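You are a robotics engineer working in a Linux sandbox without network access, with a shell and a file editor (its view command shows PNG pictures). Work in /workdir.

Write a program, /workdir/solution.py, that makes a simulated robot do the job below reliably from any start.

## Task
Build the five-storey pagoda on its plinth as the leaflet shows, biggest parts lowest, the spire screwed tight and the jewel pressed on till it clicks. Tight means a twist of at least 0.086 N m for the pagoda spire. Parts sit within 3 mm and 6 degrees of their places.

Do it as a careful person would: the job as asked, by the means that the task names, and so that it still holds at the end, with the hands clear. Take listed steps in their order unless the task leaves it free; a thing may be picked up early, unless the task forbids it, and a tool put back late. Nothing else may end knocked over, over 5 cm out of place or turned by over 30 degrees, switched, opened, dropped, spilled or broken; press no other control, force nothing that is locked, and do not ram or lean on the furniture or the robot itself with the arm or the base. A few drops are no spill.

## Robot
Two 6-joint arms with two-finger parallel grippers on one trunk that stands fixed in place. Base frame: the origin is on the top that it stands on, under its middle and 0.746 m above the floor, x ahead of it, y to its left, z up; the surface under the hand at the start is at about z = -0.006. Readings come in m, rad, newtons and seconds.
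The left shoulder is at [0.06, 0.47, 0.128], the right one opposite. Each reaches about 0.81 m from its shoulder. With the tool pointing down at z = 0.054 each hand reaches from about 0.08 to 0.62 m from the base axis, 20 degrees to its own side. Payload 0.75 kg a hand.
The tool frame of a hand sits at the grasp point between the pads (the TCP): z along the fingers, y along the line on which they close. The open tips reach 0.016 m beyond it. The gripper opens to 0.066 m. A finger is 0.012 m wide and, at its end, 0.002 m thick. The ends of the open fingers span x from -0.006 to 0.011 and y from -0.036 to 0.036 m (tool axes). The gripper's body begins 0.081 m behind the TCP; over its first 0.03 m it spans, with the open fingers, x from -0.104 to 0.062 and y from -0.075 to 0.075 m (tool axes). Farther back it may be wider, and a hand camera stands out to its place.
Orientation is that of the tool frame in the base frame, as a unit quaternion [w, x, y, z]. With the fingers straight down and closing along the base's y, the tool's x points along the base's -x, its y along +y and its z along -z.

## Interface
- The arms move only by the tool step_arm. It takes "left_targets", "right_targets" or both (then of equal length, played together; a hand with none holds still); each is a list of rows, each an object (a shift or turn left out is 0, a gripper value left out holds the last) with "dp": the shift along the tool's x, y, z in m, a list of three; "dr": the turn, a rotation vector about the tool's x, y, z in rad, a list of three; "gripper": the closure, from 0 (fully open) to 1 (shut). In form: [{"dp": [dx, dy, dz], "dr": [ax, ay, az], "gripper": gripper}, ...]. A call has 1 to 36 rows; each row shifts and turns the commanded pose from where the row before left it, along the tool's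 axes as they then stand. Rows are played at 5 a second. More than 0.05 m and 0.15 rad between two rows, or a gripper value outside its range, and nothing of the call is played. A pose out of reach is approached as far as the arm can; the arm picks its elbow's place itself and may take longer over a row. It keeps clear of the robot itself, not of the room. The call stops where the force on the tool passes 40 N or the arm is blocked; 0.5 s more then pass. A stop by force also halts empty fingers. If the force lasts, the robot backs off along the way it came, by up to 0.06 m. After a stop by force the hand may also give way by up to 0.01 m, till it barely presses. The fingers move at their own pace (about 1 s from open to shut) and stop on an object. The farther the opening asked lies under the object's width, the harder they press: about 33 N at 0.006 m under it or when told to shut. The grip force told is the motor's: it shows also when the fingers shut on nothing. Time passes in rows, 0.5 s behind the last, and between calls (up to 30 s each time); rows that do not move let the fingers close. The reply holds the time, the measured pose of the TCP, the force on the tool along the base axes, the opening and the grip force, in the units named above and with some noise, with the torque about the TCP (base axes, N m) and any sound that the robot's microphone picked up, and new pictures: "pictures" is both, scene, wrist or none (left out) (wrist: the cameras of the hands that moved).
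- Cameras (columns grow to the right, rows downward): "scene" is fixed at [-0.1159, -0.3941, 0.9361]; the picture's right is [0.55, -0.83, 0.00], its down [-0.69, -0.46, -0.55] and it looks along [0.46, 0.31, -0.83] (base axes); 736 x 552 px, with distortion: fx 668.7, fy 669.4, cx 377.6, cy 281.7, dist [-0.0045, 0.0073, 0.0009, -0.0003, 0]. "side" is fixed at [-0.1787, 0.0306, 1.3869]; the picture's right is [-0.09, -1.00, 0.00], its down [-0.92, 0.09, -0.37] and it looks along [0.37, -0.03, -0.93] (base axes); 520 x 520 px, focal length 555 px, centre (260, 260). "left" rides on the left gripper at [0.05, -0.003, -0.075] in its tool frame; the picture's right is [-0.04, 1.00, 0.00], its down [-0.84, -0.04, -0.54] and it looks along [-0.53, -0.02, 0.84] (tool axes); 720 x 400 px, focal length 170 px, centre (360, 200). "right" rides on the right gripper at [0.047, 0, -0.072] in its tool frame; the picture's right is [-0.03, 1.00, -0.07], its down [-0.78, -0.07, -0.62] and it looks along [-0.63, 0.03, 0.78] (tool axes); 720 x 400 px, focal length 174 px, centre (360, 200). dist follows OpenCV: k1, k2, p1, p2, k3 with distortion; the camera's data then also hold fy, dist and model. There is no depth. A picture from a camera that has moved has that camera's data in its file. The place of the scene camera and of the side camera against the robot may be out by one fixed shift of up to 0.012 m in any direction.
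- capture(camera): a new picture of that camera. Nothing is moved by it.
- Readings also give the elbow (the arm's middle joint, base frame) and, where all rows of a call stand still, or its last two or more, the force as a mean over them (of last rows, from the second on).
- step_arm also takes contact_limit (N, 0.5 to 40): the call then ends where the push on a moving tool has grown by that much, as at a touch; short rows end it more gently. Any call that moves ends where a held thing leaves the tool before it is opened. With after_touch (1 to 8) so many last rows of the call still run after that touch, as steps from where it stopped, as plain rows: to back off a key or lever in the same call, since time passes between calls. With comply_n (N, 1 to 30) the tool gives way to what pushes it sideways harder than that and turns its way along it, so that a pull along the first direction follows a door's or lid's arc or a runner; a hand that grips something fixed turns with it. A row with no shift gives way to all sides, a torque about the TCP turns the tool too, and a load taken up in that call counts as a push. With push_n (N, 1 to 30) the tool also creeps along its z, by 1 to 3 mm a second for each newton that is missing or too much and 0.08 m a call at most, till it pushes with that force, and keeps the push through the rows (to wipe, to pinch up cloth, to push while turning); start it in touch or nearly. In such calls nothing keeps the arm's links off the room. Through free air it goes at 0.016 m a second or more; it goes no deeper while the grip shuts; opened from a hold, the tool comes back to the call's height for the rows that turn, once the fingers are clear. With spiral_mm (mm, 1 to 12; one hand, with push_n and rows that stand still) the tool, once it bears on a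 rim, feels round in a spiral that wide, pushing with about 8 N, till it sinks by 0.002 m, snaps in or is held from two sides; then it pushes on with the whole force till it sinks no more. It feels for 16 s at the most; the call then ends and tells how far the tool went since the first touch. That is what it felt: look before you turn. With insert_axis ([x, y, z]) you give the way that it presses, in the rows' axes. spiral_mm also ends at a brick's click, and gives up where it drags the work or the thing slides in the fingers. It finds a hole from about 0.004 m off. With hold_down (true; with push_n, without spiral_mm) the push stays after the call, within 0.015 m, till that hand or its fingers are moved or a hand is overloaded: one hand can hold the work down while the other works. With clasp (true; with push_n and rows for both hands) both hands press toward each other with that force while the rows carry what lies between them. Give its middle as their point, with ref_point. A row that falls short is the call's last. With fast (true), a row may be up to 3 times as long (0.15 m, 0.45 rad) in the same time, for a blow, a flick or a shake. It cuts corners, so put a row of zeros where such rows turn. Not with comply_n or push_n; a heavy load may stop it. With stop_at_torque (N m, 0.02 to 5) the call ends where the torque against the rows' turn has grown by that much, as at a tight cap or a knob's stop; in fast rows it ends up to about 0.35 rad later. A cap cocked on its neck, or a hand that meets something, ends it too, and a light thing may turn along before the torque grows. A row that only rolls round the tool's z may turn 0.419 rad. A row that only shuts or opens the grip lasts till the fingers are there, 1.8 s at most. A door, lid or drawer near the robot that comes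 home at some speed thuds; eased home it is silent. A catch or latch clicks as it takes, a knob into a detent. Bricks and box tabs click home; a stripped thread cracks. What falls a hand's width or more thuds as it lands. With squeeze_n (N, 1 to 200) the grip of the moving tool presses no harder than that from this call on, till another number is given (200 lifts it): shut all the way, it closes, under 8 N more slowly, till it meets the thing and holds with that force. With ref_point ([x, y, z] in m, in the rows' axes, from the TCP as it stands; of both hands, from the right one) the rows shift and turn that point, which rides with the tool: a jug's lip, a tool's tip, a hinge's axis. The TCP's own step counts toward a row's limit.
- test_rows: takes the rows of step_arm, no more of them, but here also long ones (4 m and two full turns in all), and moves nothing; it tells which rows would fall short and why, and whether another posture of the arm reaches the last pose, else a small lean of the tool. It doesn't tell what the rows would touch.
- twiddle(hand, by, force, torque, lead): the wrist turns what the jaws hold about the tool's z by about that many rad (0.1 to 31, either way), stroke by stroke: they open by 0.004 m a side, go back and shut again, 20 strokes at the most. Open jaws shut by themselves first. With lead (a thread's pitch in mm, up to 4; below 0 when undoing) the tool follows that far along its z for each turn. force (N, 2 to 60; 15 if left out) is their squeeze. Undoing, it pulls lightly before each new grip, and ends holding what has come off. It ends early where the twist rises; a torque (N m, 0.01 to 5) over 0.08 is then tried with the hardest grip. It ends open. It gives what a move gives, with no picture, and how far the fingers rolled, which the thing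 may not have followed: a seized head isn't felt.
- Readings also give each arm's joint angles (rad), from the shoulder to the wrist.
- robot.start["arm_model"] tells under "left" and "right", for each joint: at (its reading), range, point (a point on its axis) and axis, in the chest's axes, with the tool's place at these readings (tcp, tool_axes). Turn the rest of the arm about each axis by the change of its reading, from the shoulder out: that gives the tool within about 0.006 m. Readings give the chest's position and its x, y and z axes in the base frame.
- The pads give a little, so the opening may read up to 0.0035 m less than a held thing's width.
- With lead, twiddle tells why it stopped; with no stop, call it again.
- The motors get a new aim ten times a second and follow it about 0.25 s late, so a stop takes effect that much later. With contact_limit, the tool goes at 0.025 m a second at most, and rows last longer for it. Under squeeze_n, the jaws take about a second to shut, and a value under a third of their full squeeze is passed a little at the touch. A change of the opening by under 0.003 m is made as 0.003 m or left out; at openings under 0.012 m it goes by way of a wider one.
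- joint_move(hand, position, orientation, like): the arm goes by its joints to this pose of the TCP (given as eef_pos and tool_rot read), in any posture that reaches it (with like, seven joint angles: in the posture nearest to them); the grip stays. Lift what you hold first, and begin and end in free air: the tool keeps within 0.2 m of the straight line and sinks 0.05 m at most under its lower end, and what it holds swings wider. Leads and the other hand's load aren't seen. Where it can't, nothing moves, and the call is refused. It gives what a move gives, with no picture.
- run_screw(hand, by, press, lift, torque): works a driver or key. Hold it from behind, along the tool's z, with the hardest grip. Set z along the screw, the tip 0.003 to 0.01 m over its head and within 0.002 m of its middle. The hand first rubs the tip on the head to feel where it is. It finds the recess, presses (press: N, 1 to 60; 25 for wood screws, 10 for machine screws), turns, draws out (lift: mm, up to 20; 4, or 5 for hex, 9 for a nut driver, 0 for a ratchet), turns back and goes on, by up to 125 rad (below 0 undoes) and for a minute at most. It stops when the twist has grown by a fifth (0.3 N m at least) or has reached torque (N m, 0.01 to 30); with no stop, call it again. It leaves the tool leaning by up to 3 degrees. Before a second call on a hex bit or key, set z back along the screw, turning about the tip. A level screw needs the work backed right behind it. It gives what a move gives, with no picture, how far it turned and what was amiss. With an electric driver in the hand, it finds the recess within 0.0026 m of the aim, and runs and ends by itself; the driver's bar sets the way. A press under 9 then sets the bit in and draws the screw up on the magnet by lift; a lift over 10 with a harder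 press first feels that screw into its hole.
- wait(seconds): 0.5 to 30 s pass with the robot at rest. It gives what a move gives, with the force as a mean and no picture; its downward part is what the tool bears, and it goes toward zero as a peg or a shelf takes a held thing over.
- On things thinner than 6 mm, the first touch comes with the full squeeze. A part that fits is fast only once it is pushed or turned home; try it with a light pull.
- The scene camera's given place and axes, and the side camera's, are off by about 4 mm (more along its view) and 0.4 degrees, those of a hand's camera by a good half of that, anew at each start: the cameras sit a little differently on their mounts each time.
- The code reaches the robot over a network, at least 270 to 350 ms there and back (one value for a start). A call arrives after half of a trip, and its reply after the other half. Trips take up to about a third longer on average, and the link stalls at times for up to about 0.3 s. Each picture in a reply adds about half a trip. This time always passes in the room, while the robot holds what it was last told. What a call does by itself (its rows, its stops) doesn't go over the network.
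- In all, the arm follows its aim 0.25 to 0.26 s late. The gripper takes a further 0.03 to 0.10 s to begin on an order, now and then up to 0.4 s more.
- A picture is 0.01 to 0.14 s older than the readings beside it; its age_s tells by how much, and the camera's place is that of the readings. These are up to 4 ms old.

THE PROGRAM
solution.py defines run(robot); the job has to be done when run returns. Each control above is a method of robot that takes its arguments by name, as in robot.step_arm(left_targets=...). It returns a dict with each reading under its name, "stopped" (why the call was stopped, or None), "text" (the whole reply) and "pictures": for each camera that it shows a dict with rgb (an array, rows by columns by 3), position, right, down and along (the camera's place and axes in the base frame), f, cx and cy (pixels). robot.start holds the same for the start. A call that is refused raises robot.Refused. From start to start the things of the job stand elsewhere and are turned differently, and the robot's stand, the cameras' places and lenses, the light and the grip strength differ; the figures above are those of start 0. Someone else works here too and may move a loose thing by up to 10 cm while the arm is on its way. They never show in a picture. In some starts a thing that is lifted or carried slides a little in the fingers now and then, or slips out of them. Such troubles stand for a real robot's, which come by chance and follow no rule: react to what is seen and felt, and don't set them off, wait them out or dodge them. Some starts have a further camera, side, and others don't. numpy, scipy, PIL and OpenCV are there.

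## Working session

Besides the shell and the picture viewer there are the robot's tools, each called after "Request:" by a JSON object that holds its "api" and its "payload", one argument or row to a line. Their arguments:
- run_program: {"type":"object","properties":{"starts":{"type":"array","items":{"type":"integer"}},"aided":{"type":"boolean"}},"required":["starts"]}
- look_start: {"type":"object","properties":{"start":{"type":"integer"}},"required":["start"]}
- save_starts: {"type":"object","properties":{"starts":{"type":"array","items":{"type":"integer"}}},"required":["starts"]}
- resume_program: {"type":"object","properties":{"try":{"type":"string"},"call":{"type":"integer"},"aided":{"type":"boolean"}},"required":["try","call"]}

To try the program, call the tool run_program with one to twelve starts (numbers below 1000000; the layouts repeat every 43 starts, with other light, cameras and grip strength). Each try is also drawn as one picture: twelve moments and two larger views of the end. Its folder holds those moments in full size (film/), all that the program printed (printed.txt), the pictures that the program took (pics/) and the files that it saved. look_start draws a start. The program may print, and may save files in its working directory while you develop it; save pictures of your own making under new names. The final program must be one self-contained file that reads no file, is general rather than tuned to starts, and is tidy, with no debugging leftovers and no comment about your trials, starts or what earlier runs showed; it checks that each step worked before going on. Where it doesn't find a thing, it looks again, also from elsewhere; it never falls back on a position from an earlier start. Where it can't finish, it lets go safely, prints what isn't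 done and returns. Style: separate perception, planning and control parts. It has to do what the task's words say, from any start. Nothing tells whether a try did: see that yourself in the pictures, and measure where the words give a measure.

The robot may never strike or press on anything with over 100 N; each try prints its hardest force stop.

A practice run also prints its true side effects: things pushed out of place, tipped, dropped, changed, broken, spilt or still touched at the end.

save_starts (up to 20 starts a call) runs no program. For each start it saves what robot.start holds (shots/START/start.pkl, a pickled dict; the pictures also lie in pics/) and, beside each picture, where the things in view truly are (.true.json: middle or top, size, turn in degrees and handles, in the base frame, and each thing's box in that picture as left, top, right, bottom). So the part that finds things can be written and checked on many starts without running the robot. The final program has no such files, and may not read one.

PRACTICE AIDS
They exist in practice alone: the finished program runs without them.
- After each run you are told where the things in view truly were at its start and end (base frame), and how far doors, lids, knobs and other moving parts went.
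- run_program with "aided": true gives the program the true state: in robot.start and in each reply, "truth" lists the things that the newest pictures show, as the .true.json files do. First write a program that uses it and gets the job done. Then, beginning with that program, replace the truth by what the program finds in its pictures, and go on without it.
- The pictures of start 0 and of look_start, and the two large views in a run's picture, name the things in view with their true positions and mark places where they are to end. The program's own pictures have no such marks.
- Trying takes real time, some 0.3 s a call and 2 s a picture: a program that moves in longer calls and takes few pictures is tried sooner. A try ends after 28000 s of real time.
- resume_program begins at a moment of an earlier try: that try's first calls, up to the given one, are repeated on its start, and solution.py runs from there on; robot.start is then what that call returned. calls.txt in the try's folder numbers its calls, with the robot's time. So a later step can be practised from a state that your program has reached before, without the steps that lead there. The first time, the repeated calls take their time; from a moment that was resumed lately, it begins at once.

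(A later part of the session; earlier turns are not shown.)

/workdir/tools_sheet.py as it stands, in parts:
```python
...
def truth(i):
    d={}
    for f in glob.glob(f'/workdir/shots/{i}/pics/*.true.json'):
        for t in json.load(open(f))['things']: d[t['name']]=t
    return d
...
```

View /workdir/start0/pics/000_scene.png

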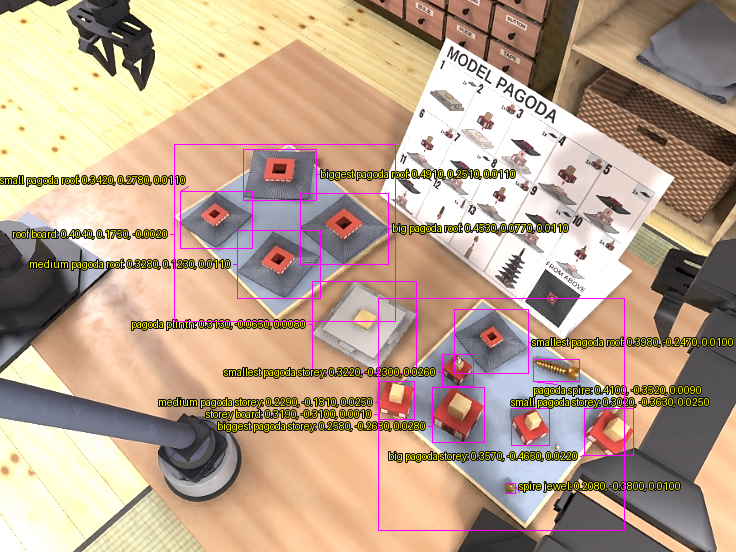

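```bash
cd /workdir && cat dev/exp_jewel.py; echo ------; cat solution.py; echo -----; cat tools_sheet.py; ls runs; ls runs/031_start0 | head -30; cat shots/0/pics/*scene*.true.json 2>/dev/null | head -c 1500; ls shots/0 shots/0/pics
```

```text
import sys; sys.path.insert(0,'/workdir/dev')
from job0 import *
def run(robot):
    px,s,g,y0=restore('019_start0/top',robot); E=s.estimate; h='right'; A=s.arms[h]; part=JEWEL; b=SPIRE
    L=s.arms['left']; L.glide(L.tool@shift(-Z*.1+X*.08),.04); A.glide(A.tool@shift(X*.06),.02)
    s.view(h,[.208,-.383,.01],.2,0,0,lowest=.07).search([JEWEL],True)
    for yaw in (-50,40):
        p=E.middle(part); s.view(h,p,.14,s.radial(h,p)+yaw*DEG,15*DEG,lowest=.06,focus=[part]); s.report([part])
    def P(): return shift(E.middle(part)-part.shape.middle)
    U=Surroundings(E,h,[part]); V=Surroundings(E,h,[part]+E.tower); best=[]
    for t,j,k in box((-30,-40),np.arange(0,4,1/6),np.arange(0,4,1/6)):
        g=s.rgrip(part,.008,t*DEG,.011); a=P()@spin(Z*j*np.pi/2)@g; c=s.seat(k)@g
        qs=[U.reach(x) for x in (a,shift(Z*.05)@a,c,shift(Z*.03)@c)]
        if any(q is None for q in qs): continue
        c=min(U.clearance(qs[0],.035),V.clearance(qs[2],.066))
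        if c>.003: best.append((sum(abs(q[3])*.3+abs(q[5])*.2 for q in qs)/4+.003/c+.1*abs(qs[0][5]-qs[2][5]),t,j,k))
    s.say(np.array(sorted(best)[:5])); _,t,j,k=min(best); g=s.rgrip(part,.008,t*DEG,.011); at=lambda z=0: shift(Z*z)@P()@spin(Z*j*np.pi/2)@g
    A.open_to(.028); s.travel(h,E.joints_for(h,at(.05))); s.look(h,[part]); A.glide(at(.016),.008); s.look(h,[part]); s.report([part])
    A.glide(at(.002),.004); ok=A.settle(at(),leeway(.7,.7,1.2,1.5),tries=5); s.say('at grip',ok,A.miss(at(),np.eye(4))*1000); ih=inverse(A.tool)@P(); ih[1,3]=0
    r=A.open_to(0,squeeze_n=200); s.say('gap',A.gap*1000); E.attach(part,h,ih,spread(.7,1.5))
    A.glide(shift(Z*.05)@A.tool,.01); s.look(h,[part]); s.say('in hand',untwist(g@E.values[part])*1000,A.gap*1000); s.report([part])
    goal=lambda z,o=np.zeros(3): shift(Z*z+o)@s.seat(k)@inverse(E.values[part]); away=-unit(goal(0)[:3,0]*[1,1,0])
    s.travel(h,E.joints_for(h,goal(.02,away*.02))); s.look(h,[part,b]); s.say('in hand',untwist(g@E.values[part])*1000); s.report([part,b])
    A.glide(goal(.012),.005); A.settle(goal(.010),leeway(.5,1.5,.8,.8),E.values[part],5); s.look(h,[part]); s.report([part,b]); s.look('left',follow=False)
    keep('hover',px,s,k); D=[]
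    for z in (7,5,3,1,-1):
        r=A.nudge(goal(z*MM),E.values[part],leeway(.5,.8,1.2,1.2),free=False); m=-A.miss(goal(0),E.values[part])*1000; s.say('down',z,m,r[h+'_ft_force'],px.ex)
        if m[2]>z+2.5: break
    s.look('left',follow=False); s.report([part,b]); s.say(px.T['spire jewel'],px.T['pagoda spire'])
    for i in range(9):
        r,lead,Bz=press(A,goal(0),E.values[part],3.5); D.append((lead,Bz,r[h+'_ft_force'])); s.say('press',-A.miss(goal(0),E.values[part])*1000,r[h+'_ft_force'],A.gap,lead*1000,Bz,px.ex)
        if 'click' in r['text']: break
    s.look('left',follow=False); s.say(px.T['spire jewel'],px.T['pagoda spire']); s.look(h,[part])
    for n in range(2): r,lead,Bz=press(A,goal(0),E.values[part],-1.75*(i+1)); s.say('ease',-A.miss(goal(0),E.values[part])*1000,r[h+'_ft_force'])
    A.open_to(.028); s.look('left',follow=False); s.say(px.T['spire jewel'],px.T['pagoda spire'])
------
import sys; sys.path.insert(0,'/workdir/dev')
from job0 import *
def run(robot):
    px,s=restore('030_start0/around',robot); px.n=671; E=s.estimate; E.read(robot.start); h='right'; A=s.arms[h]; A.anchor(); part=JEWEL; b=SPIRE
    for p,a in zip(PARTS[1:11],np.repeat([3,5,7,9,11],2)): E.values[p]=E.values[p]@spin(-Z*a*DEG)
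    for p in (b,part): E.values[p]=shift(-Z*.0025)@E.values[p]; E.loosen(p,spread([.3,.3,2],.3))
    E.shake_tower(2)
    ex=lambda: {a:b[:22] for a,b in px.ex.items() if a in('stopped','heard')}
    tt=lambda: [(px.T[tname(p)]['foot_top_z'],px.T[tname(p)]['yaw']) for p in (ROOFS[4],SPIRE,JEWEL)]
    yy=lambda: [px.T[tname(p)]['yaw'] for p in [PLINTH]+ROOFS]
    rad=s.radial(h,E.middle(b)); up=rad+np.pi+25*DEG
    def at(p,hgt,yaw,t): return shift(apply(E.pose(p),Z*hgt))@frame(pointing(yaw,t*DEG))@shift(-np.array([.003,0,.008]))
    car=shift([.003,0,.008]); t=30; hg=.028
    def arc(y0,y1,dz=0,pace=.045,**o): return A.follow([E.joints_for(h,shift(Z*dz)@at(b,hg,rad+y*DEG,t)) for y in np.linspace(y0,y1,int(abs(y1-y0)/5)+2)[1:]],pace,**o)
    t6=lambda r: float(round(np.array(r[h+'_wrist_torque'])@A.tool[:3,2],3))
    now=lambda: wrap(heading(A.tool[:,1])-np.pi/2-rad)/DEG
    M=lambda: -A.miss(at(b,hg,rad+now()*DEG,t),car)[:3]*1000
    def tell(n,r): s.say(n,round(now()),M(),r[h+'_ft_force'],r[h+'_wrist_torque'],t6(r),A.gap,ex())
    s.look(h,[b,part]); A.open_to(.05)
    for thr in (.06,.04,.02):
        tell('free back',arc(now(),65)); tell('free %s'%thr,arc(65,-65,stop_at_torque=thr))
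    arc(now(),-40); arc(now(),20); arc(now(),0); s.look(h,[b,part])
    A.glide(A.tool@shift(-Z*.04+X*.03),.015)
    top=lambda: apply(E.pose(part),Z*.0183*E.scale); c=np.array([-.0055,0,.004]); R=pointing(up,-70*DEG); cr=frame(R.T,c)
    goal=lambda z: frame(R,top()+Z*z)@shift(-c); N=lambda: -A.miss(goal(0),cr)*1000
    s.travel(h,E.joints_for(h,goal(.02)@shift(-Z*.03))); s.look(h,[b,part]); s.report([part,b]); A.open_to(0,squeeze_n=200); s.say(tt())
    A.glide(goal(.012),.008); A.settle(goal(.006),leeway(.8,2,1.5,1.5),cr,4)
    for z in (3,1,-1,-3,-5):
        r=A.nudge(goal(z*MM),cr,leeway(.5,.8,1.2,1.2),free=False); m=N(); s.say('down',z,m,r[h+'_ft_force'],ex())
        if m[2]>z+1 and r[h+'_ft_force'][2]>3.4: break
    for i in range(12):
        r,lead,Bz=press(A,goal(0),cr,3); s.say('press',N(),r[h+'_ft_force'],A.gap,ex())
        if r[h+'_ft_force'][2]>33 or 'heard' in px.ex or N()[2]<-8: break
    r=A.glide(goal(.015),.004,free=False); A.glide(A.tool@shift(-Z*.03),.02); A.open_to(.05); s.look(h); s.say('up',tt(),ex())
    A.glide(at(part,.008,up,-60)@shift(-Z*.03),.015); A.glide(at(part,.008,up,-60),.008); A.settle(at(part,.008,up,-60),leeway(1,1,2,2),car,3); A.open_to(0,squeeze_n=200)
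    T=A.tool; A.glide(shift(Z*.004)@T,.002,free=False); s.look(h,follow=False); s.say('PULL',(A.tool-T)[:3,3]*1000,tt()); A.glide(T,.002,free=False); A.open_to(.05); A.glide(A.tool@shift(-Z*.04),.015)
    s.travel(h,E.joints_for(h,at(b,hg,rad,t)@shift(-Z*.03+X*.02))); s.look(h); A.glide(at(b,hg,rad,t),.012)
    def grab(y): A.open_to(.045); arc(now(),y); s.look(h); s.say(tt(),yy()); A.settle(at(b,hg,rad+y*DEG,t),leeway(1,2,2,5),car,2); tell('shut',A.open_to(0))
    grab(-25); tell('undo',arc(-25,35,free=False)); grab(45)
    for i in range(9): tell('step',arc(now(),now()-7,free=False))
    grab(-25); tell('undo',arc(-25,40,free=False)); grab(65); tell('run .04',arc(65,-15,free=False,stop_at_torque=.04))
    grab(65); tell('again .04',arc(65,45,free=False,stop_at_torque=.04)); grab(0)
-----
import pickle,sys,numpy as np,cv2,json
def load(i): return pickle.load(open(f'/workdir/shots/{i}/start.pkl','rb'))
def save(name,img): cv2.imwrite('/workdir/view/'+name,cv2.cvtColor(img,cv2.COLOR_RGB2BGR))
import glob
def truth(i):
    d={}
    for f in glob.glob(f'/workdir/shots/{i}/pics/*.true.json'):
        for t in json.load(open(f))['things']: d[t['name']]=t
    return d
def rd(f): return cv2.cvtColor(cv2.imread(f),cv2.COLOR_BGR2RGB)
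def grid(ims,c):
    h=max(i.shape[0] for i in ims); w=max(i.shape[1] for i in ims)
    ims=[np.pad(i,((0,h-i.shape[0]),(0,w-i.shape[1]),(0,0))) for i in ims]
    while len(ims)%c: ims.append(np.zeros_like(ims[0]))
    return np.vstack([np.hstack(ims[i:i+c]) for i in range(0,len(ims),c)])
def zoom(im,z): return cv2.resize(im,None,fx=z,fy=z,interpolation=cv2.INTER_CUBIC)
def crop(im,x0,y0,x1,y1,z,step=10,gam=1):
    c=zoom(im[y0:y1,x0:x1],z)
    if gam!=1: c=(255*(c/255.)**gam).astype(np.uint8)
    for x in range(-(-x0//step)*step,x1,step):
        X=int((x-x0+0.5)*z); cv2.putText(c,str(x),(X-12,12),0,0.35,(255,255,0),1)
        for y in range(-(-y0//step)*step,y1,step): cv2.circle(c,(X,int((y-y0+0.5)*z)),1,(0,255,0),-1)
    for y in range(-(-y0//step)*step,y1,step): cv2.putText(c,str(y),(0,int((y-y0+0.5)*z)+4),0,0.35,(255,255,0),1)
    return c
004_start0
005_start0
006_start0
007_start1
007_start10
007_start8
008_start0
009_start0
010_start0
011_start0
012_start0
013_start0
014_start0
015_start0
016_start0
017_start0
018_start0
019_start0
020_start0
021_start0
022_start0
023_start0
024_start0
025_start0
026_start0
027_start0
028_start0
029_start0
030_start0
031_start0
calls.txt
film
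film.png
pics
printed.txt
say.txt
solution.py
trace.txt
v672.pk
v672.png
v683.pk
v683.png
v687.pk
v687.png
v705.pk
v705.png
v713.pk
v713.png
v719.pk
v719.png
v723.pk
v723.png
v728.pk
v728.png
v741.pk
v741.png
v746.pk
v746.png
v752.pk
v752.png
{"time_s": 0.0, "things": [{"name": "pagoda plinth", "centre": [0.313, -0.065, 0.008], "size": [0.121, 0.121, 0.029], "yaw": -89.0, "tilt": 0, "foot_top_z": [-0.006, 0.022], "box": [312, 281, 416, 373]}, {"name": "biggest pagoda storey", "centre": [0.258, -0.268, 0.028], "size": [0.054, 0.054, 0.055], "yaw": -180.0, "tilt": 0, "foot_top_z": [0.001, 0.056], "box": [432, 387, 484, 442]}, {"name": "biggest pagoda roof", "centre": [0.491, 0.251, 0.011], "size": [0.119, 0.119, 0.019], "yaw": -149.0, "tilt": 0, "foot_top_z": [0.002, 0.02], "box": [243, 149, 316, 200]}, {"name": "big pagoda storey", "centre": [0.357, -0.465, 0.022], "size": [0.048, 0.048, 0.047], "yaw": -5.0, "tilt": 13, "foot_top_z": [-0.006, 0.051], "box": [584, 408, 633, 455]}, {"name": "big pagoda roof", "centre": [0.453, 0.077, 0.011], "size": [0.11, 0.11, 0.019], "yaw": 79.0, "tilt": 0, "foot_top_z": [0.002, 0.02], "box": [300, 193, 388, 264]}, {"name": "medium pagoda storey", "centre": [0.229, -0.181, 0.025], "size": [0.043, 0.043, 0.047], "yaw": -161.0, "tilt": 0, "foot_top_z": [0.001, 0.048], "box": [379, 381, 414, 419]}, {"name": "medium pagoda roof", "centre": [0.328, 0.123, 0.011], "size": [0.1, 0.1, 0.019], "yaw": 92.0, "tilt": 0, "foot_top_z": [0.002, 0.02], "box": [237, 230, 320, 298]}, {"name": "small pagoda storey", "centre": [0.302, -0.363, 0.025], "size": [0.037, 0.037, 0.047], "yaw": -31.0, "tilt": 0, "foot_top_z": [0.001, 0.048], "box": [511, 408, 549, 445]}, {"name": "small pagoda roof", "centrshots/0:
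pics
start.pkl

shots/0/pics:
000_left.json
000_left.png
000_left.true.json
000_right.json
000_right.png
000_right.true.json
000_scene.json
000_scene.png
000_scene.true.json
000_side.json
000_side.png
000_side.true.json
```

```bash
cd /workdir && ls runs/026_start0/*.py runs/029_start0/*.py runs/030_start0/*.py 2>/dev/null; cat runs/026_start0/solution.py 2>/dev/null; echo ----; cat runs/030_start0/solution.py 2>/dev/null
```

```text
runs/026_start0/solution.py
runs/029_start0/solution.py
runs/030_start0/solution.py
import sys; sys.path.insert(0,'/workdir/dev')
from job0 import *
def run(robot):
    px,s,g,y0=restore('019_start0/top',robot); E=s.estimate; h='right'; A=s.arms[h]; part=JEWEL; b=SPIRE
    A.open_to(.066); L=s.arms["left"]; L.glide(L.tool@shift(-Z*.1+X*.08),.04); A.anchor(); A.glide(A.tool@shift(X*.06),.02)
    s.view(h,[.208,-.383,.01],.2,0,0,lowest=.07).search([JEWEL],True)
    for yaw in (40,):
        p=E.middle(part); s.view(h,p,.14,s.radial(h,p)+yaw*DEG,15*DEG,lowest=.06,focus=[part]); s.report([part])
    def P(): return shift(E.middle(part)-part.shape.middle)
    U=Surroundings(E,h,[part]); V=Surroundings(E,h,[part]+E.tower); best=[]
    for t,j,k in box((-30,-40),np.arange(0,4,1/6),np.arange(0,4,1/6)):
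        g=s.rgrip(part,.008,t*DEG,.011); a=P()@spin(Z*j*np.pi/2)@g; c=s.seat(k)@g
        qs=[U.reach(x) for x in (a,shift(Z*.05)@a,c,shift(Z*.03)@c)]
        if any(q is None for q in qs): continue
        c=min(U.clearance(qs[0],.035),V.clearance(qs[2],.066))
        if c>.003: best.append((sum(abs(q[3])*.3+abs(q[5])*.2 for q in qs)/4+.003/c+.1*abs(qs[0][5]-qs[2][5]),t,j,k))
    s.say(np.array(sorted(best)[:5])); _,t,j,k=min(best); g=s.rgrip(part,.008,t*DEG,.011); at=lambda z=0: shift(Z*z)@P()@spin(Z*j*np.pi/2)@g
    A.open_to(.028); s.travel(h,E.joints_for(h,at(.05))); s.look(h,[part]); A.glide(at(.016),.008); s.look(h,[part]); s.report([part])
    A.glide(at(.002),.004); ok=A.settle(at(),leeway(.7,.7,1.2,1.5),tries=5); s.say('at grip',ok,A.miss(at(),np.eye(4))*1000); ih=inverse(A.tool)@P(); ih[1,3]=0
    r=A.open_to(0,squeeze_n=200); s.say('gap',A.gap*1000); E.attach(part,h,ih,spread(.7,1.5))
    A.glide(shift(Z*.05)@A.tool,.01); s.look(h,[part]); s.say('in hand',untwist(g@E.values[part])*1000,A.gap*1000); s.report([part])
    goal=lambda z,o=np.zeros(3): shift(Z*z+o)@s.seat(k)@inverse(E.values[part]); away=-unit(goal(0)[:3,0]*[1,1,0])
    s.travel(h,E.joints_for(h,goal(.02,away*.02))); s.look(h,[part,b]); s.say('in hand',untwist(g@E.values[part])*1000); s.report([part,b])
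    A.glide(goal(.012),.005); A.settle(goal(.010),leeway(.5,1.5,.8,.8),E.values[part],5); s.look(h,[part]); s.report([part,b]); s.look('left',follow=False)
    keep('hover',px,s,k); D=[]
    for z in (7,5,3,1,-1):
        r=A.nudge(goal(z*MM),E.values[part],leeway(.5,.8,1.2,1.2),free=False); m=-A.miss(goal(0),E.values[part])*1000; s.say('down',z,m,r[h+'_ft_force'],px.ex)
        if m[2]>z+2.5: break
    s.look('left',follow=False); s.report([part,b]); s.say(px.T['spire jewel'],px.T['pagoda spire'])
    tt=lambda: [px.T[tname(p)]['foot_top_z'] for p in (ROOFS[4],SPIRE,JEWEL)]
    for n in (0,2,4,7):
        for i in range(n):
            r,lead,Bz=press(A,goal(0),E.values[part],2); s.say('press',-A.miss(goal(0),E.values[part])*1000,r[h+'_ft_force'],A.gap,lead*1000,px.ex)
        if n: s.look('left',follow=False); s.say('pressed',tt())
        r=A.glide(goal(.005),.004,free=False); s.look('left',follow=False); s.say('PULL',-A.miss(goal(0),E.values[part])*1000,r[h+'_ft_force'],tt())
        r=A.glide(goal(.0005),.004,free=False); s.say('back',-A.miss(goal(0),E.values[part])*1000,r[h+'_ft_force'],px.ex)
    A.open_to(.04); s.look('left',follow=False); s.say(tt())
----
import sys; sys.path.insert(0,'/workdir/dev')
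from job0 import *
def run(robot):
    px,s,k=restore('028_start0/over',robot); px.n=579; E=s.estimate; E.read(robot.start); h='right'; A=s.arms[h]; A.anchor(); part=JEWEL; b=SPIRE
    ex=lambda: {a:b for a,b in px.ex.items() if a!='stops so far'}
    tt=lambda: [(px.T[tname(p)]['foot_top_z'],px.T[tname(p)]['yaw']) for p in (ROOFS[4],SPIRE,JEWEL)]
    yy=lambda: [px.T[tname(p)]['yaw'] for p in [PLINTH]+ROOFS]
    s.park('left')
    rad=s.radial(h,E.middle(b)); up=rad+np.pi+25*DEG
    A.glide(A.tool@shift(-Z*.03),.02); A.open_to(.05)
    def at(p,hgt,yaw,t): return shift(apply(E.pose(p),Z*hgt))@frame(pointing(yaw,t*DEG))@shift(-np.array([.003,0,.0105]))
    car=shift([.003,0,.0105])
    def pull():
        A.open_to(.05); s.travel(h,E.joints_for(h,at(part,.008,up,-50)@shift(-Z*.04))); s.look(h); A.glide(at(part,.008,up,-50),.008); A.settle(at(part,.008,up,-50),leeway(1,1,2,2),car,3); A.open_to(0,squeeze_n=200)
        T=A.tool; A.glide(shift(Z*.004)@T,.002,free=False); s.look(h,follow=False); s.say('PULL',(A.tool-T)[:3,3]*1000,tt()); A.glide(T,.002,free=False); A.open_to(.05); A.glide(A.tool@shift(-Z*.04),.015)
    pull()
    t=30; hg=.027; s.travel(h,E.joints_for(h,at(b,hg,rad,t)@shift(-Z*.03+X*.02))); s.look(h); s.say(tt(),yy())
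    A.glide(at(b,hg,rad,t),.012); keep('around',px,s)
    def arc(y0,y1,dz=0,**o): return A.follow([E.joints_for(h,shift(Z*dz)@at(b,hg,rad+y*DEG,t)) for y in np.linspace(y0,y1,int(abs(y1-y0)/5)+2)[1:]],.022,**o)
    t6=lambda r: round(np.array(r[h+'_wrist_torque'])@A.tool[:3,2],3)
    now=lambda: wrap(heading(A.tool[:,1])-np.pi/2-rad)/DEG
    M=lambda: -A.miss(at(b,hg,rad+now()*DEG,t),car)*1000
    hits=0
    for i in range(14):
        r=arc(now(),65); s.say('back',round(now()),M(),t6(r)); A.settle(at(b,hg,rad+65*DEG,t),leeway(1.5,2,2,5),car,2)
        r=A.open_to(0,squeeze_n=27); s.say('shut',M(),A.gap,t6(r))
        r=arc(65,-65,-.001,free=False,stop_at_torque=.1); s.say('STROKE',i,round(now()),M(),r[h+'_ft_force'],r[h+'_wrist_torque'],t6(r),ex())
        if r['stopped'] or abs(t6(r))>.1: s.say('again',[t6(A.call([{}]*3)) for _ in range(2)]); hits+=1
        r=A.open_to(.04); s.say('open',t6(r))
        if i%3==0 or hits: s.look(h); s.say(tt(),yy())
        if hits>=2 and tt()[1][0][0]<.217: break
    keep('tight',px,s)
    tw=lambda: np.array([wrap(heading(E.pose(p)[:,0])-heading(E.pose(PLINTH)[:,0]),np.pi/2)/DEG for p in ROOFS])
    arc(now(),-5); E.shake_tower(5); s.look(h,ROOFS); s.say('twist',tw(),yy()); A.settle(at(b,hg,rad-5*DEG,t),leeway(1,2,2,5),car,2)
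    A.open_to(0,squeeze_n=10); r=arc(now(),now()-tw()[-1]+2,free=False); s.say('turned back',now(),t6(r)); A.open_to(.05); E.shake_tower(5); s.look(h,ROOFS); s.say('twist',tw(),yy(),tt())
    A.glide(A.tool@shift(-Z*.04+X*.03),.015)
    top=lambda: apply(E.pose(part),Z*.0183*E.scale); c=np.array([-.0055,0,.004]); R=pointing(up,-70*DEG); cr=frame(R.T,c)
    goal=lambda z: frame(R,top()+Z*z)@shift(-c); M=lambda: -A.miss(goal(0),cr)*1000
    for p in (b,part): E.loosen(p,spread([.3,.3,3],.3))
    s.travel(h,E.joints_for(h,goal(.02)@shift(-Z*.03))); s.look(h,[b,part]); s.report([part,b]); A.open_to(0,squeeze_n=200)
    A.glide(goal(.012),.008); A.settle(goal(.006),leeway(.8,2,1.5,1.5),cr,4); keep('over',px,s,k)
    for z in (3,1,-1,-3,-5,-7):
        r=A.nudge(goal(z*MM),cr,leeway(.5,.8,1.2,1.2),free=False); m=M(); s.say('down',z,m,r[h+'_ft_force'],ex())
        if m[2]>z+1 and r[h+'_ft_force'][2]>3.4: break
    for i in range(16):
        r,lead,Bz=press(A,goal(0),cr,3); s.say('press',M(),r[h+'_ft_force'],A.gap,ex())
        if r[h+'_ft_force'][2]>33 or 'heard' in px.ex: break
    r=A.glide(goal(.015),.004,free=False); A.glide(A.tool@shift(-Z*.03),.02); s.look(h); s.say('up',M(),tt(),ex())
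    pull()
```

```bash
cd /workdir && for d in runs/007_* runs/015_start0 runs/030_start0; do echo $d; ls -l --time-style=full-iso $d | awk '{print $7,$9}' | sort | sed -n '2,3p;$p'; done; tail -3 runs/015_start0/trace.txt; cat runs/031_start0/printed.txt | tail -5; python3 - <<'P'
import sys; sys.path.insert(0,'/workdir')
from tools_sheet import *
for i in range(43):
    t=truth(i); f=lambda n:(t[n]['centre'],t[n]['yaw'],t[n]['tilt']) if n in t else None
    print(i,f('pagoda plinth')[:2],f('pagoda spire'),f('spire jewel'))
print(t['pagoda spire'],t['spire jewel'],t['storey board'],t['roof board'],list(t))
P
```

```text
runs/007_start1
00:00:00.000000000 calls.txt
00:00:00.000000000 film.png
08:11:48.603892519 film
runs/007_start10
00:00:00.000000000 calls.txt
00:00:00.000000000 film.png
08:11:49.363892555 film
runs/007_start8
00:00:00.000000000 calls.txt
00:00:00.000000000 film.png
08:11:51.771892670 film
runs/015_start0
00:00:00.000000000 calls.txt
00:00:00.000000000 film.png
09:11:07.356062649 film
runs/030_start0
00:00:00.000000000 calls.txt
00:00:00.000000000 film.png
11:06:57.940394931 film
  ([0.313, -0.065, 0.008], -89.0) ([0.314, -0.065, 0.206], 93.0)
403 step_arm r {} [0.3087, -0.4621, 0.2717] [2.5, 0.1, 1.7] [-0.01, 0.06, -0.02] 0.037 0.0 {}
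404 step_arm r {} [0.2983, -0.4726, 0.2666] [1.9, 1.0, 1.6] [-0.01, 0.06, 0.0] 0.037 0.0 {}
0 ([0.313, -0.065, 0.008], -89.0) ([0.41, -0.352, 0.009], -177.0, 94) ([0.208, -0.38, 0.01], 172.0, 0)
1 ([0.317, 0.02, 0.012], 87.0) ([0.355, -0.365, 0.006], -77.0, 94) ([0.219, -0.37, 0.004], 94.0, 90)
2 ([0.194, 0.084, 0.005], 147.0) ([0.129, -0.283, 0.007], -10.0, 95) ([0.057, -0.265, 0.005], -31.0, 90)
3 ([0.239, 0.046, 0.014], 8.0) ([0.369, -0.377, 0.015], -172.0, 94) ([0.153, -0.322, 0.006], 86.0, 90)
4 ([0.315, -0.093, 0.012], -99.0) ([0.36, -0.453, 0.013], -11.0, 94) ([0.202, -0.449, 0.011], 151.0, 90)
5 ([0.281, -0.029, 0.013], -118.0) ([0.426, -0.411, 0.007], 169.0, 94) ([0.107, -0.36, 0.005], -126.0, 90)
6 ([0.345, -0.055, 0.009], -87.0) ([0.334, -0.427, 0.01], 127.0, 95) ([0.27, -0.434, 0.011], 89.0, 0)
7 ([0.232, 0.068, 0.014], -5.0) ([0.37, -0.248, 0.015], -64.0, 95) ([0.182, -0.301, 0.013], 88.0, 90)
8 ([0.232, 0.07, 0.011], -48.0) ([0.299, -0.307, 0.012], 1.0, 94) ([0.2, -0.325, 0.002], -71.0, 90)
9 ([0.339, -0.007, 0.009], -85.0) ([0.362, -0.37, 0.01], 70.0, 94) ([0.274, -0.403, 0.001], -111.0, 90)
10 ([0.22, 0.025, 0.011], 104.0) ([0.456, -0.31, 0.012], 51.0, 95) ([0.209, -0.365, 0.002], -84.0, 90)
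11 ([0.329, -0.017, 0.009], -74.0) ([0.381, -0.407, 0.007], 24.0, 85) ([0.308, -0.417, 0.001], 162.0, 90)
12 ([0.315, -0.015, 0.006], 16.0) ([0.516, -0.321, 0.007], -160.0, 94) ([0.352, -0.373, 0.008], -119.0, 0)
13 ([0.284, -0.019, 0.009], 20.0) ([0.463, -0.385, 0.011], 161.0, 95) ([0.251, -0.395, 0.009], 172.0, 90)
14 ([0.287, 0.112, 0.014], -74.0) ([0.412, -0.284, 0.015], 105.0, 94) ([0.152, -0.271, 0.006], -52.0, 90)
15 ([0.277, -0.063, 0.01], 121.0) ([0.352, -0.401, 0.011], 123.0, 94) ([0.289, -0.443, 0.009], 129.0, 90)
16 ([0.283, -0.034, 0.012], 93.0) ([0.385, -0.392, 0.013], 93.0, 94) ([0.166, -0.362, 0.003], 136.0, 90)
17 ([0.355, 0.072, 0.014], 65.0) ([0.444, -0.18, 0.015], 175.0, 95) ([0.206, -0.316, 0.006], -24.0, 90)
18 ([0.255, 0.043, 0.012], -18.0) ([0.323, -0.29, 0.039], 44.0, 0) ([0.144, -0.299, 0.004], 137.0, 90)
19 ([0.337, 0.045, 0.008], -40.0) ([0.311, -0.367, 0.001], 77.0, 94) ([0.081, -0.237, 0.0], 24.0, 90)
20 ([0.383, 0.018, 0.008], 75.0) ([0.314, -0.374, 0.002], 133.0, 90) ([0.245, -0.326, 0.007], 130.0, 90)
21 ([0.266, 0.024, 0.009], -93.0) ([0.308, -0.334, 0.01], 107.0, 94) ([0.06, -0.314, 0.001], 107.0, 90)
22 ([0.347, 0.097, 0.015], -85.0) ([0.361, -0.319, 0.008], -76.0, 94) ([0.203, -0.303, 0.007], 131.0, 90)
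23 ([0.187, 0.065, 0.006], 79.0) ([0.195, -0.361, -0.001], -147.0, 94) ([0.152, -0.329, -0.003], 92.0, 90)
24 ([0.317, 0.058, 0.006], -94.0) ([0.247, -0.316, 0.0], -108.0, 94) ([0.118, -0.265, -0.002], 145.0, 90)
25 ([0.268, -0.023, 0.009], -78.0) ([0.419, -0.398, 0.008], -30.0, 107) ([0.352, -0.403, 0.008], 22.0, 90)
26 ([0.362, 0.039, 0.012], -107.0) ([0.382, -0.39, 0.006], -23.0, 95) ([0.132, -0.337, 0.004], 3.0, 90)
27 ([0.271, 0.026, 0.005], -84.0) ([0.415, -0.336, 0.003], -139.0, 106) ([0.213, -0.328, 0.004], -165.0, 90)
28 ([0.26, -0.011, 0.011], -98.0) ([0.391, -0.416, 0.004], -100.0, 94) ([0.295, -0.423, 0.003], 84.0, 90)
29 ([0.339, -0.002, 0.015], -163.0) ([0.189, -0.338, 0.016], 145.0, 94) ([0.125, -0.36, 0.006], -133.0, 90)
30 ([0.378, 0.052, 0.009], 12.0) ([0.545, -0.271, 0.003], 94.0, 95) ([0.252, -0.314, 0.011], 2.0, 0)
31 ([0.304, 0.106, 0.006], -89.0) ([0.347, -0.289, 0.0], -87.0, 94) ([0.207, -0.262, -0.002], -149.0, 90)
32 ([0.314, 0.062, 0.005], -109.0) ([0.334, -0.353, -0.001], -17.0, 95) ([0.163, -0.277, -0.003], -71.0, 90)
33 ([0.376, -0.05, 0.013], -101.0) ([0.467, -0.393, 0.007], -176.0, 94) ([0.182, -0.404, 0.006], 174.0, 90)
34 ([0.304, 0.018, 0.007], 120.0) ([0.374, -0.344, 0.008], 140.0, 94) ([0.21, -0.324, 0.006], 89.0, 90)
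35 ([0.271, 0.092, 0.011], 81.0) ([0.428, -0.295, 0.012], 31.0, 94) ([0.179, -0.3, 0.003], 91.0, 90)
36 ([0.249, 0.074, 0.005], 76.0) ([0.136, -0.323, 0.006], -175.0, 81) ([0.019, -0.289, -0.003], 125.0, 90)
37 ([0.303, 0.002, 0.005], -14.0) ([0.256, -0.372, 0.006], 107.0, 95) ([0.015, -0.327, -0.003], -15.0, 90)
38 ([0.312, 0.071, 0.005], -100.0) ([0.489, -0.107, 0.006], -74.0, 96) ([0.182, -0.285, -0.003], -95.0, 90)
39 ([0.244, 0.046, 0.008], -174.0) ([0.266, -0.342, 0.006], -151.0, 85) ([0.071, -0.323, 0.0], -37.0, 90)
40 ([0.357, 0.037, 0.008], 117.0) ([0.298, -0.322, 0.01], 96.0, 94) ([0.136, -0.303, 0.008], -173.0, 90)
41 ([0.35, -0.022, 0.006], -124.0) ([0.544, -0.291, 0.003], -68.0, 102) ([0.234, -0.397, -0.002], 83.0, 90)
42 ([0.24, 0.093, 0.011], 74.0) ([0.387, -0.263, 0.012], 116.0, 95) ([0.137, -0.266, 0.003], 0.0, 90)
{'name': 'pagoda spire', 'centre': [0.387, -0.263, 0.012], 'size': [0.021, 0.021, 0.071], 'yaw': 116.0, 'tilt': 95, 'foot_top_z': [-0.001, 0.026], 'box': [95, 133, 143, 159]} {'name': 'spire jewel', 'centre': [0.137, -0.266, 0.003], 'size': [0.014, 0.014, 0.019], 'yaw': 0.0, 'tilt': 90, 'foot_top_z': [-0.004, 0.009]} {'name': 'storey board', 'centre': [0.312, -0.161, 0.004], 'size': [0.282, 0.263, 0.016], 'yaw': -93.0, 'tilt': 0, 'foot_top_z': [-0.004, 0.011], 'box': [15, 0, 287, 186]} {'name': 'roof board', 'centre': [0.348, 0.319, 0.0], 'size': [0.303, 0.274, 0.008], 'yaw': -112.0, 'tilt': 0, 'foot_top_z': [-0.004, 0.003], 'box': [370, 0, 635, 202]} ['pagoda plinth', 'biggest pagoda storey', 'biggest pagoda roof', 'big pagoda storey', 'big pagoda roof', 'medium pagoda storey', 'medium pagoda roof', 'small pagoda storey', 'small pagoda roof', 'smallest pagoda storey', 'smallest pagoda roof', 'pagoda spire', 'spire jewel', 'storey board', 'pagoda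 leaflet', 'roof board']
```

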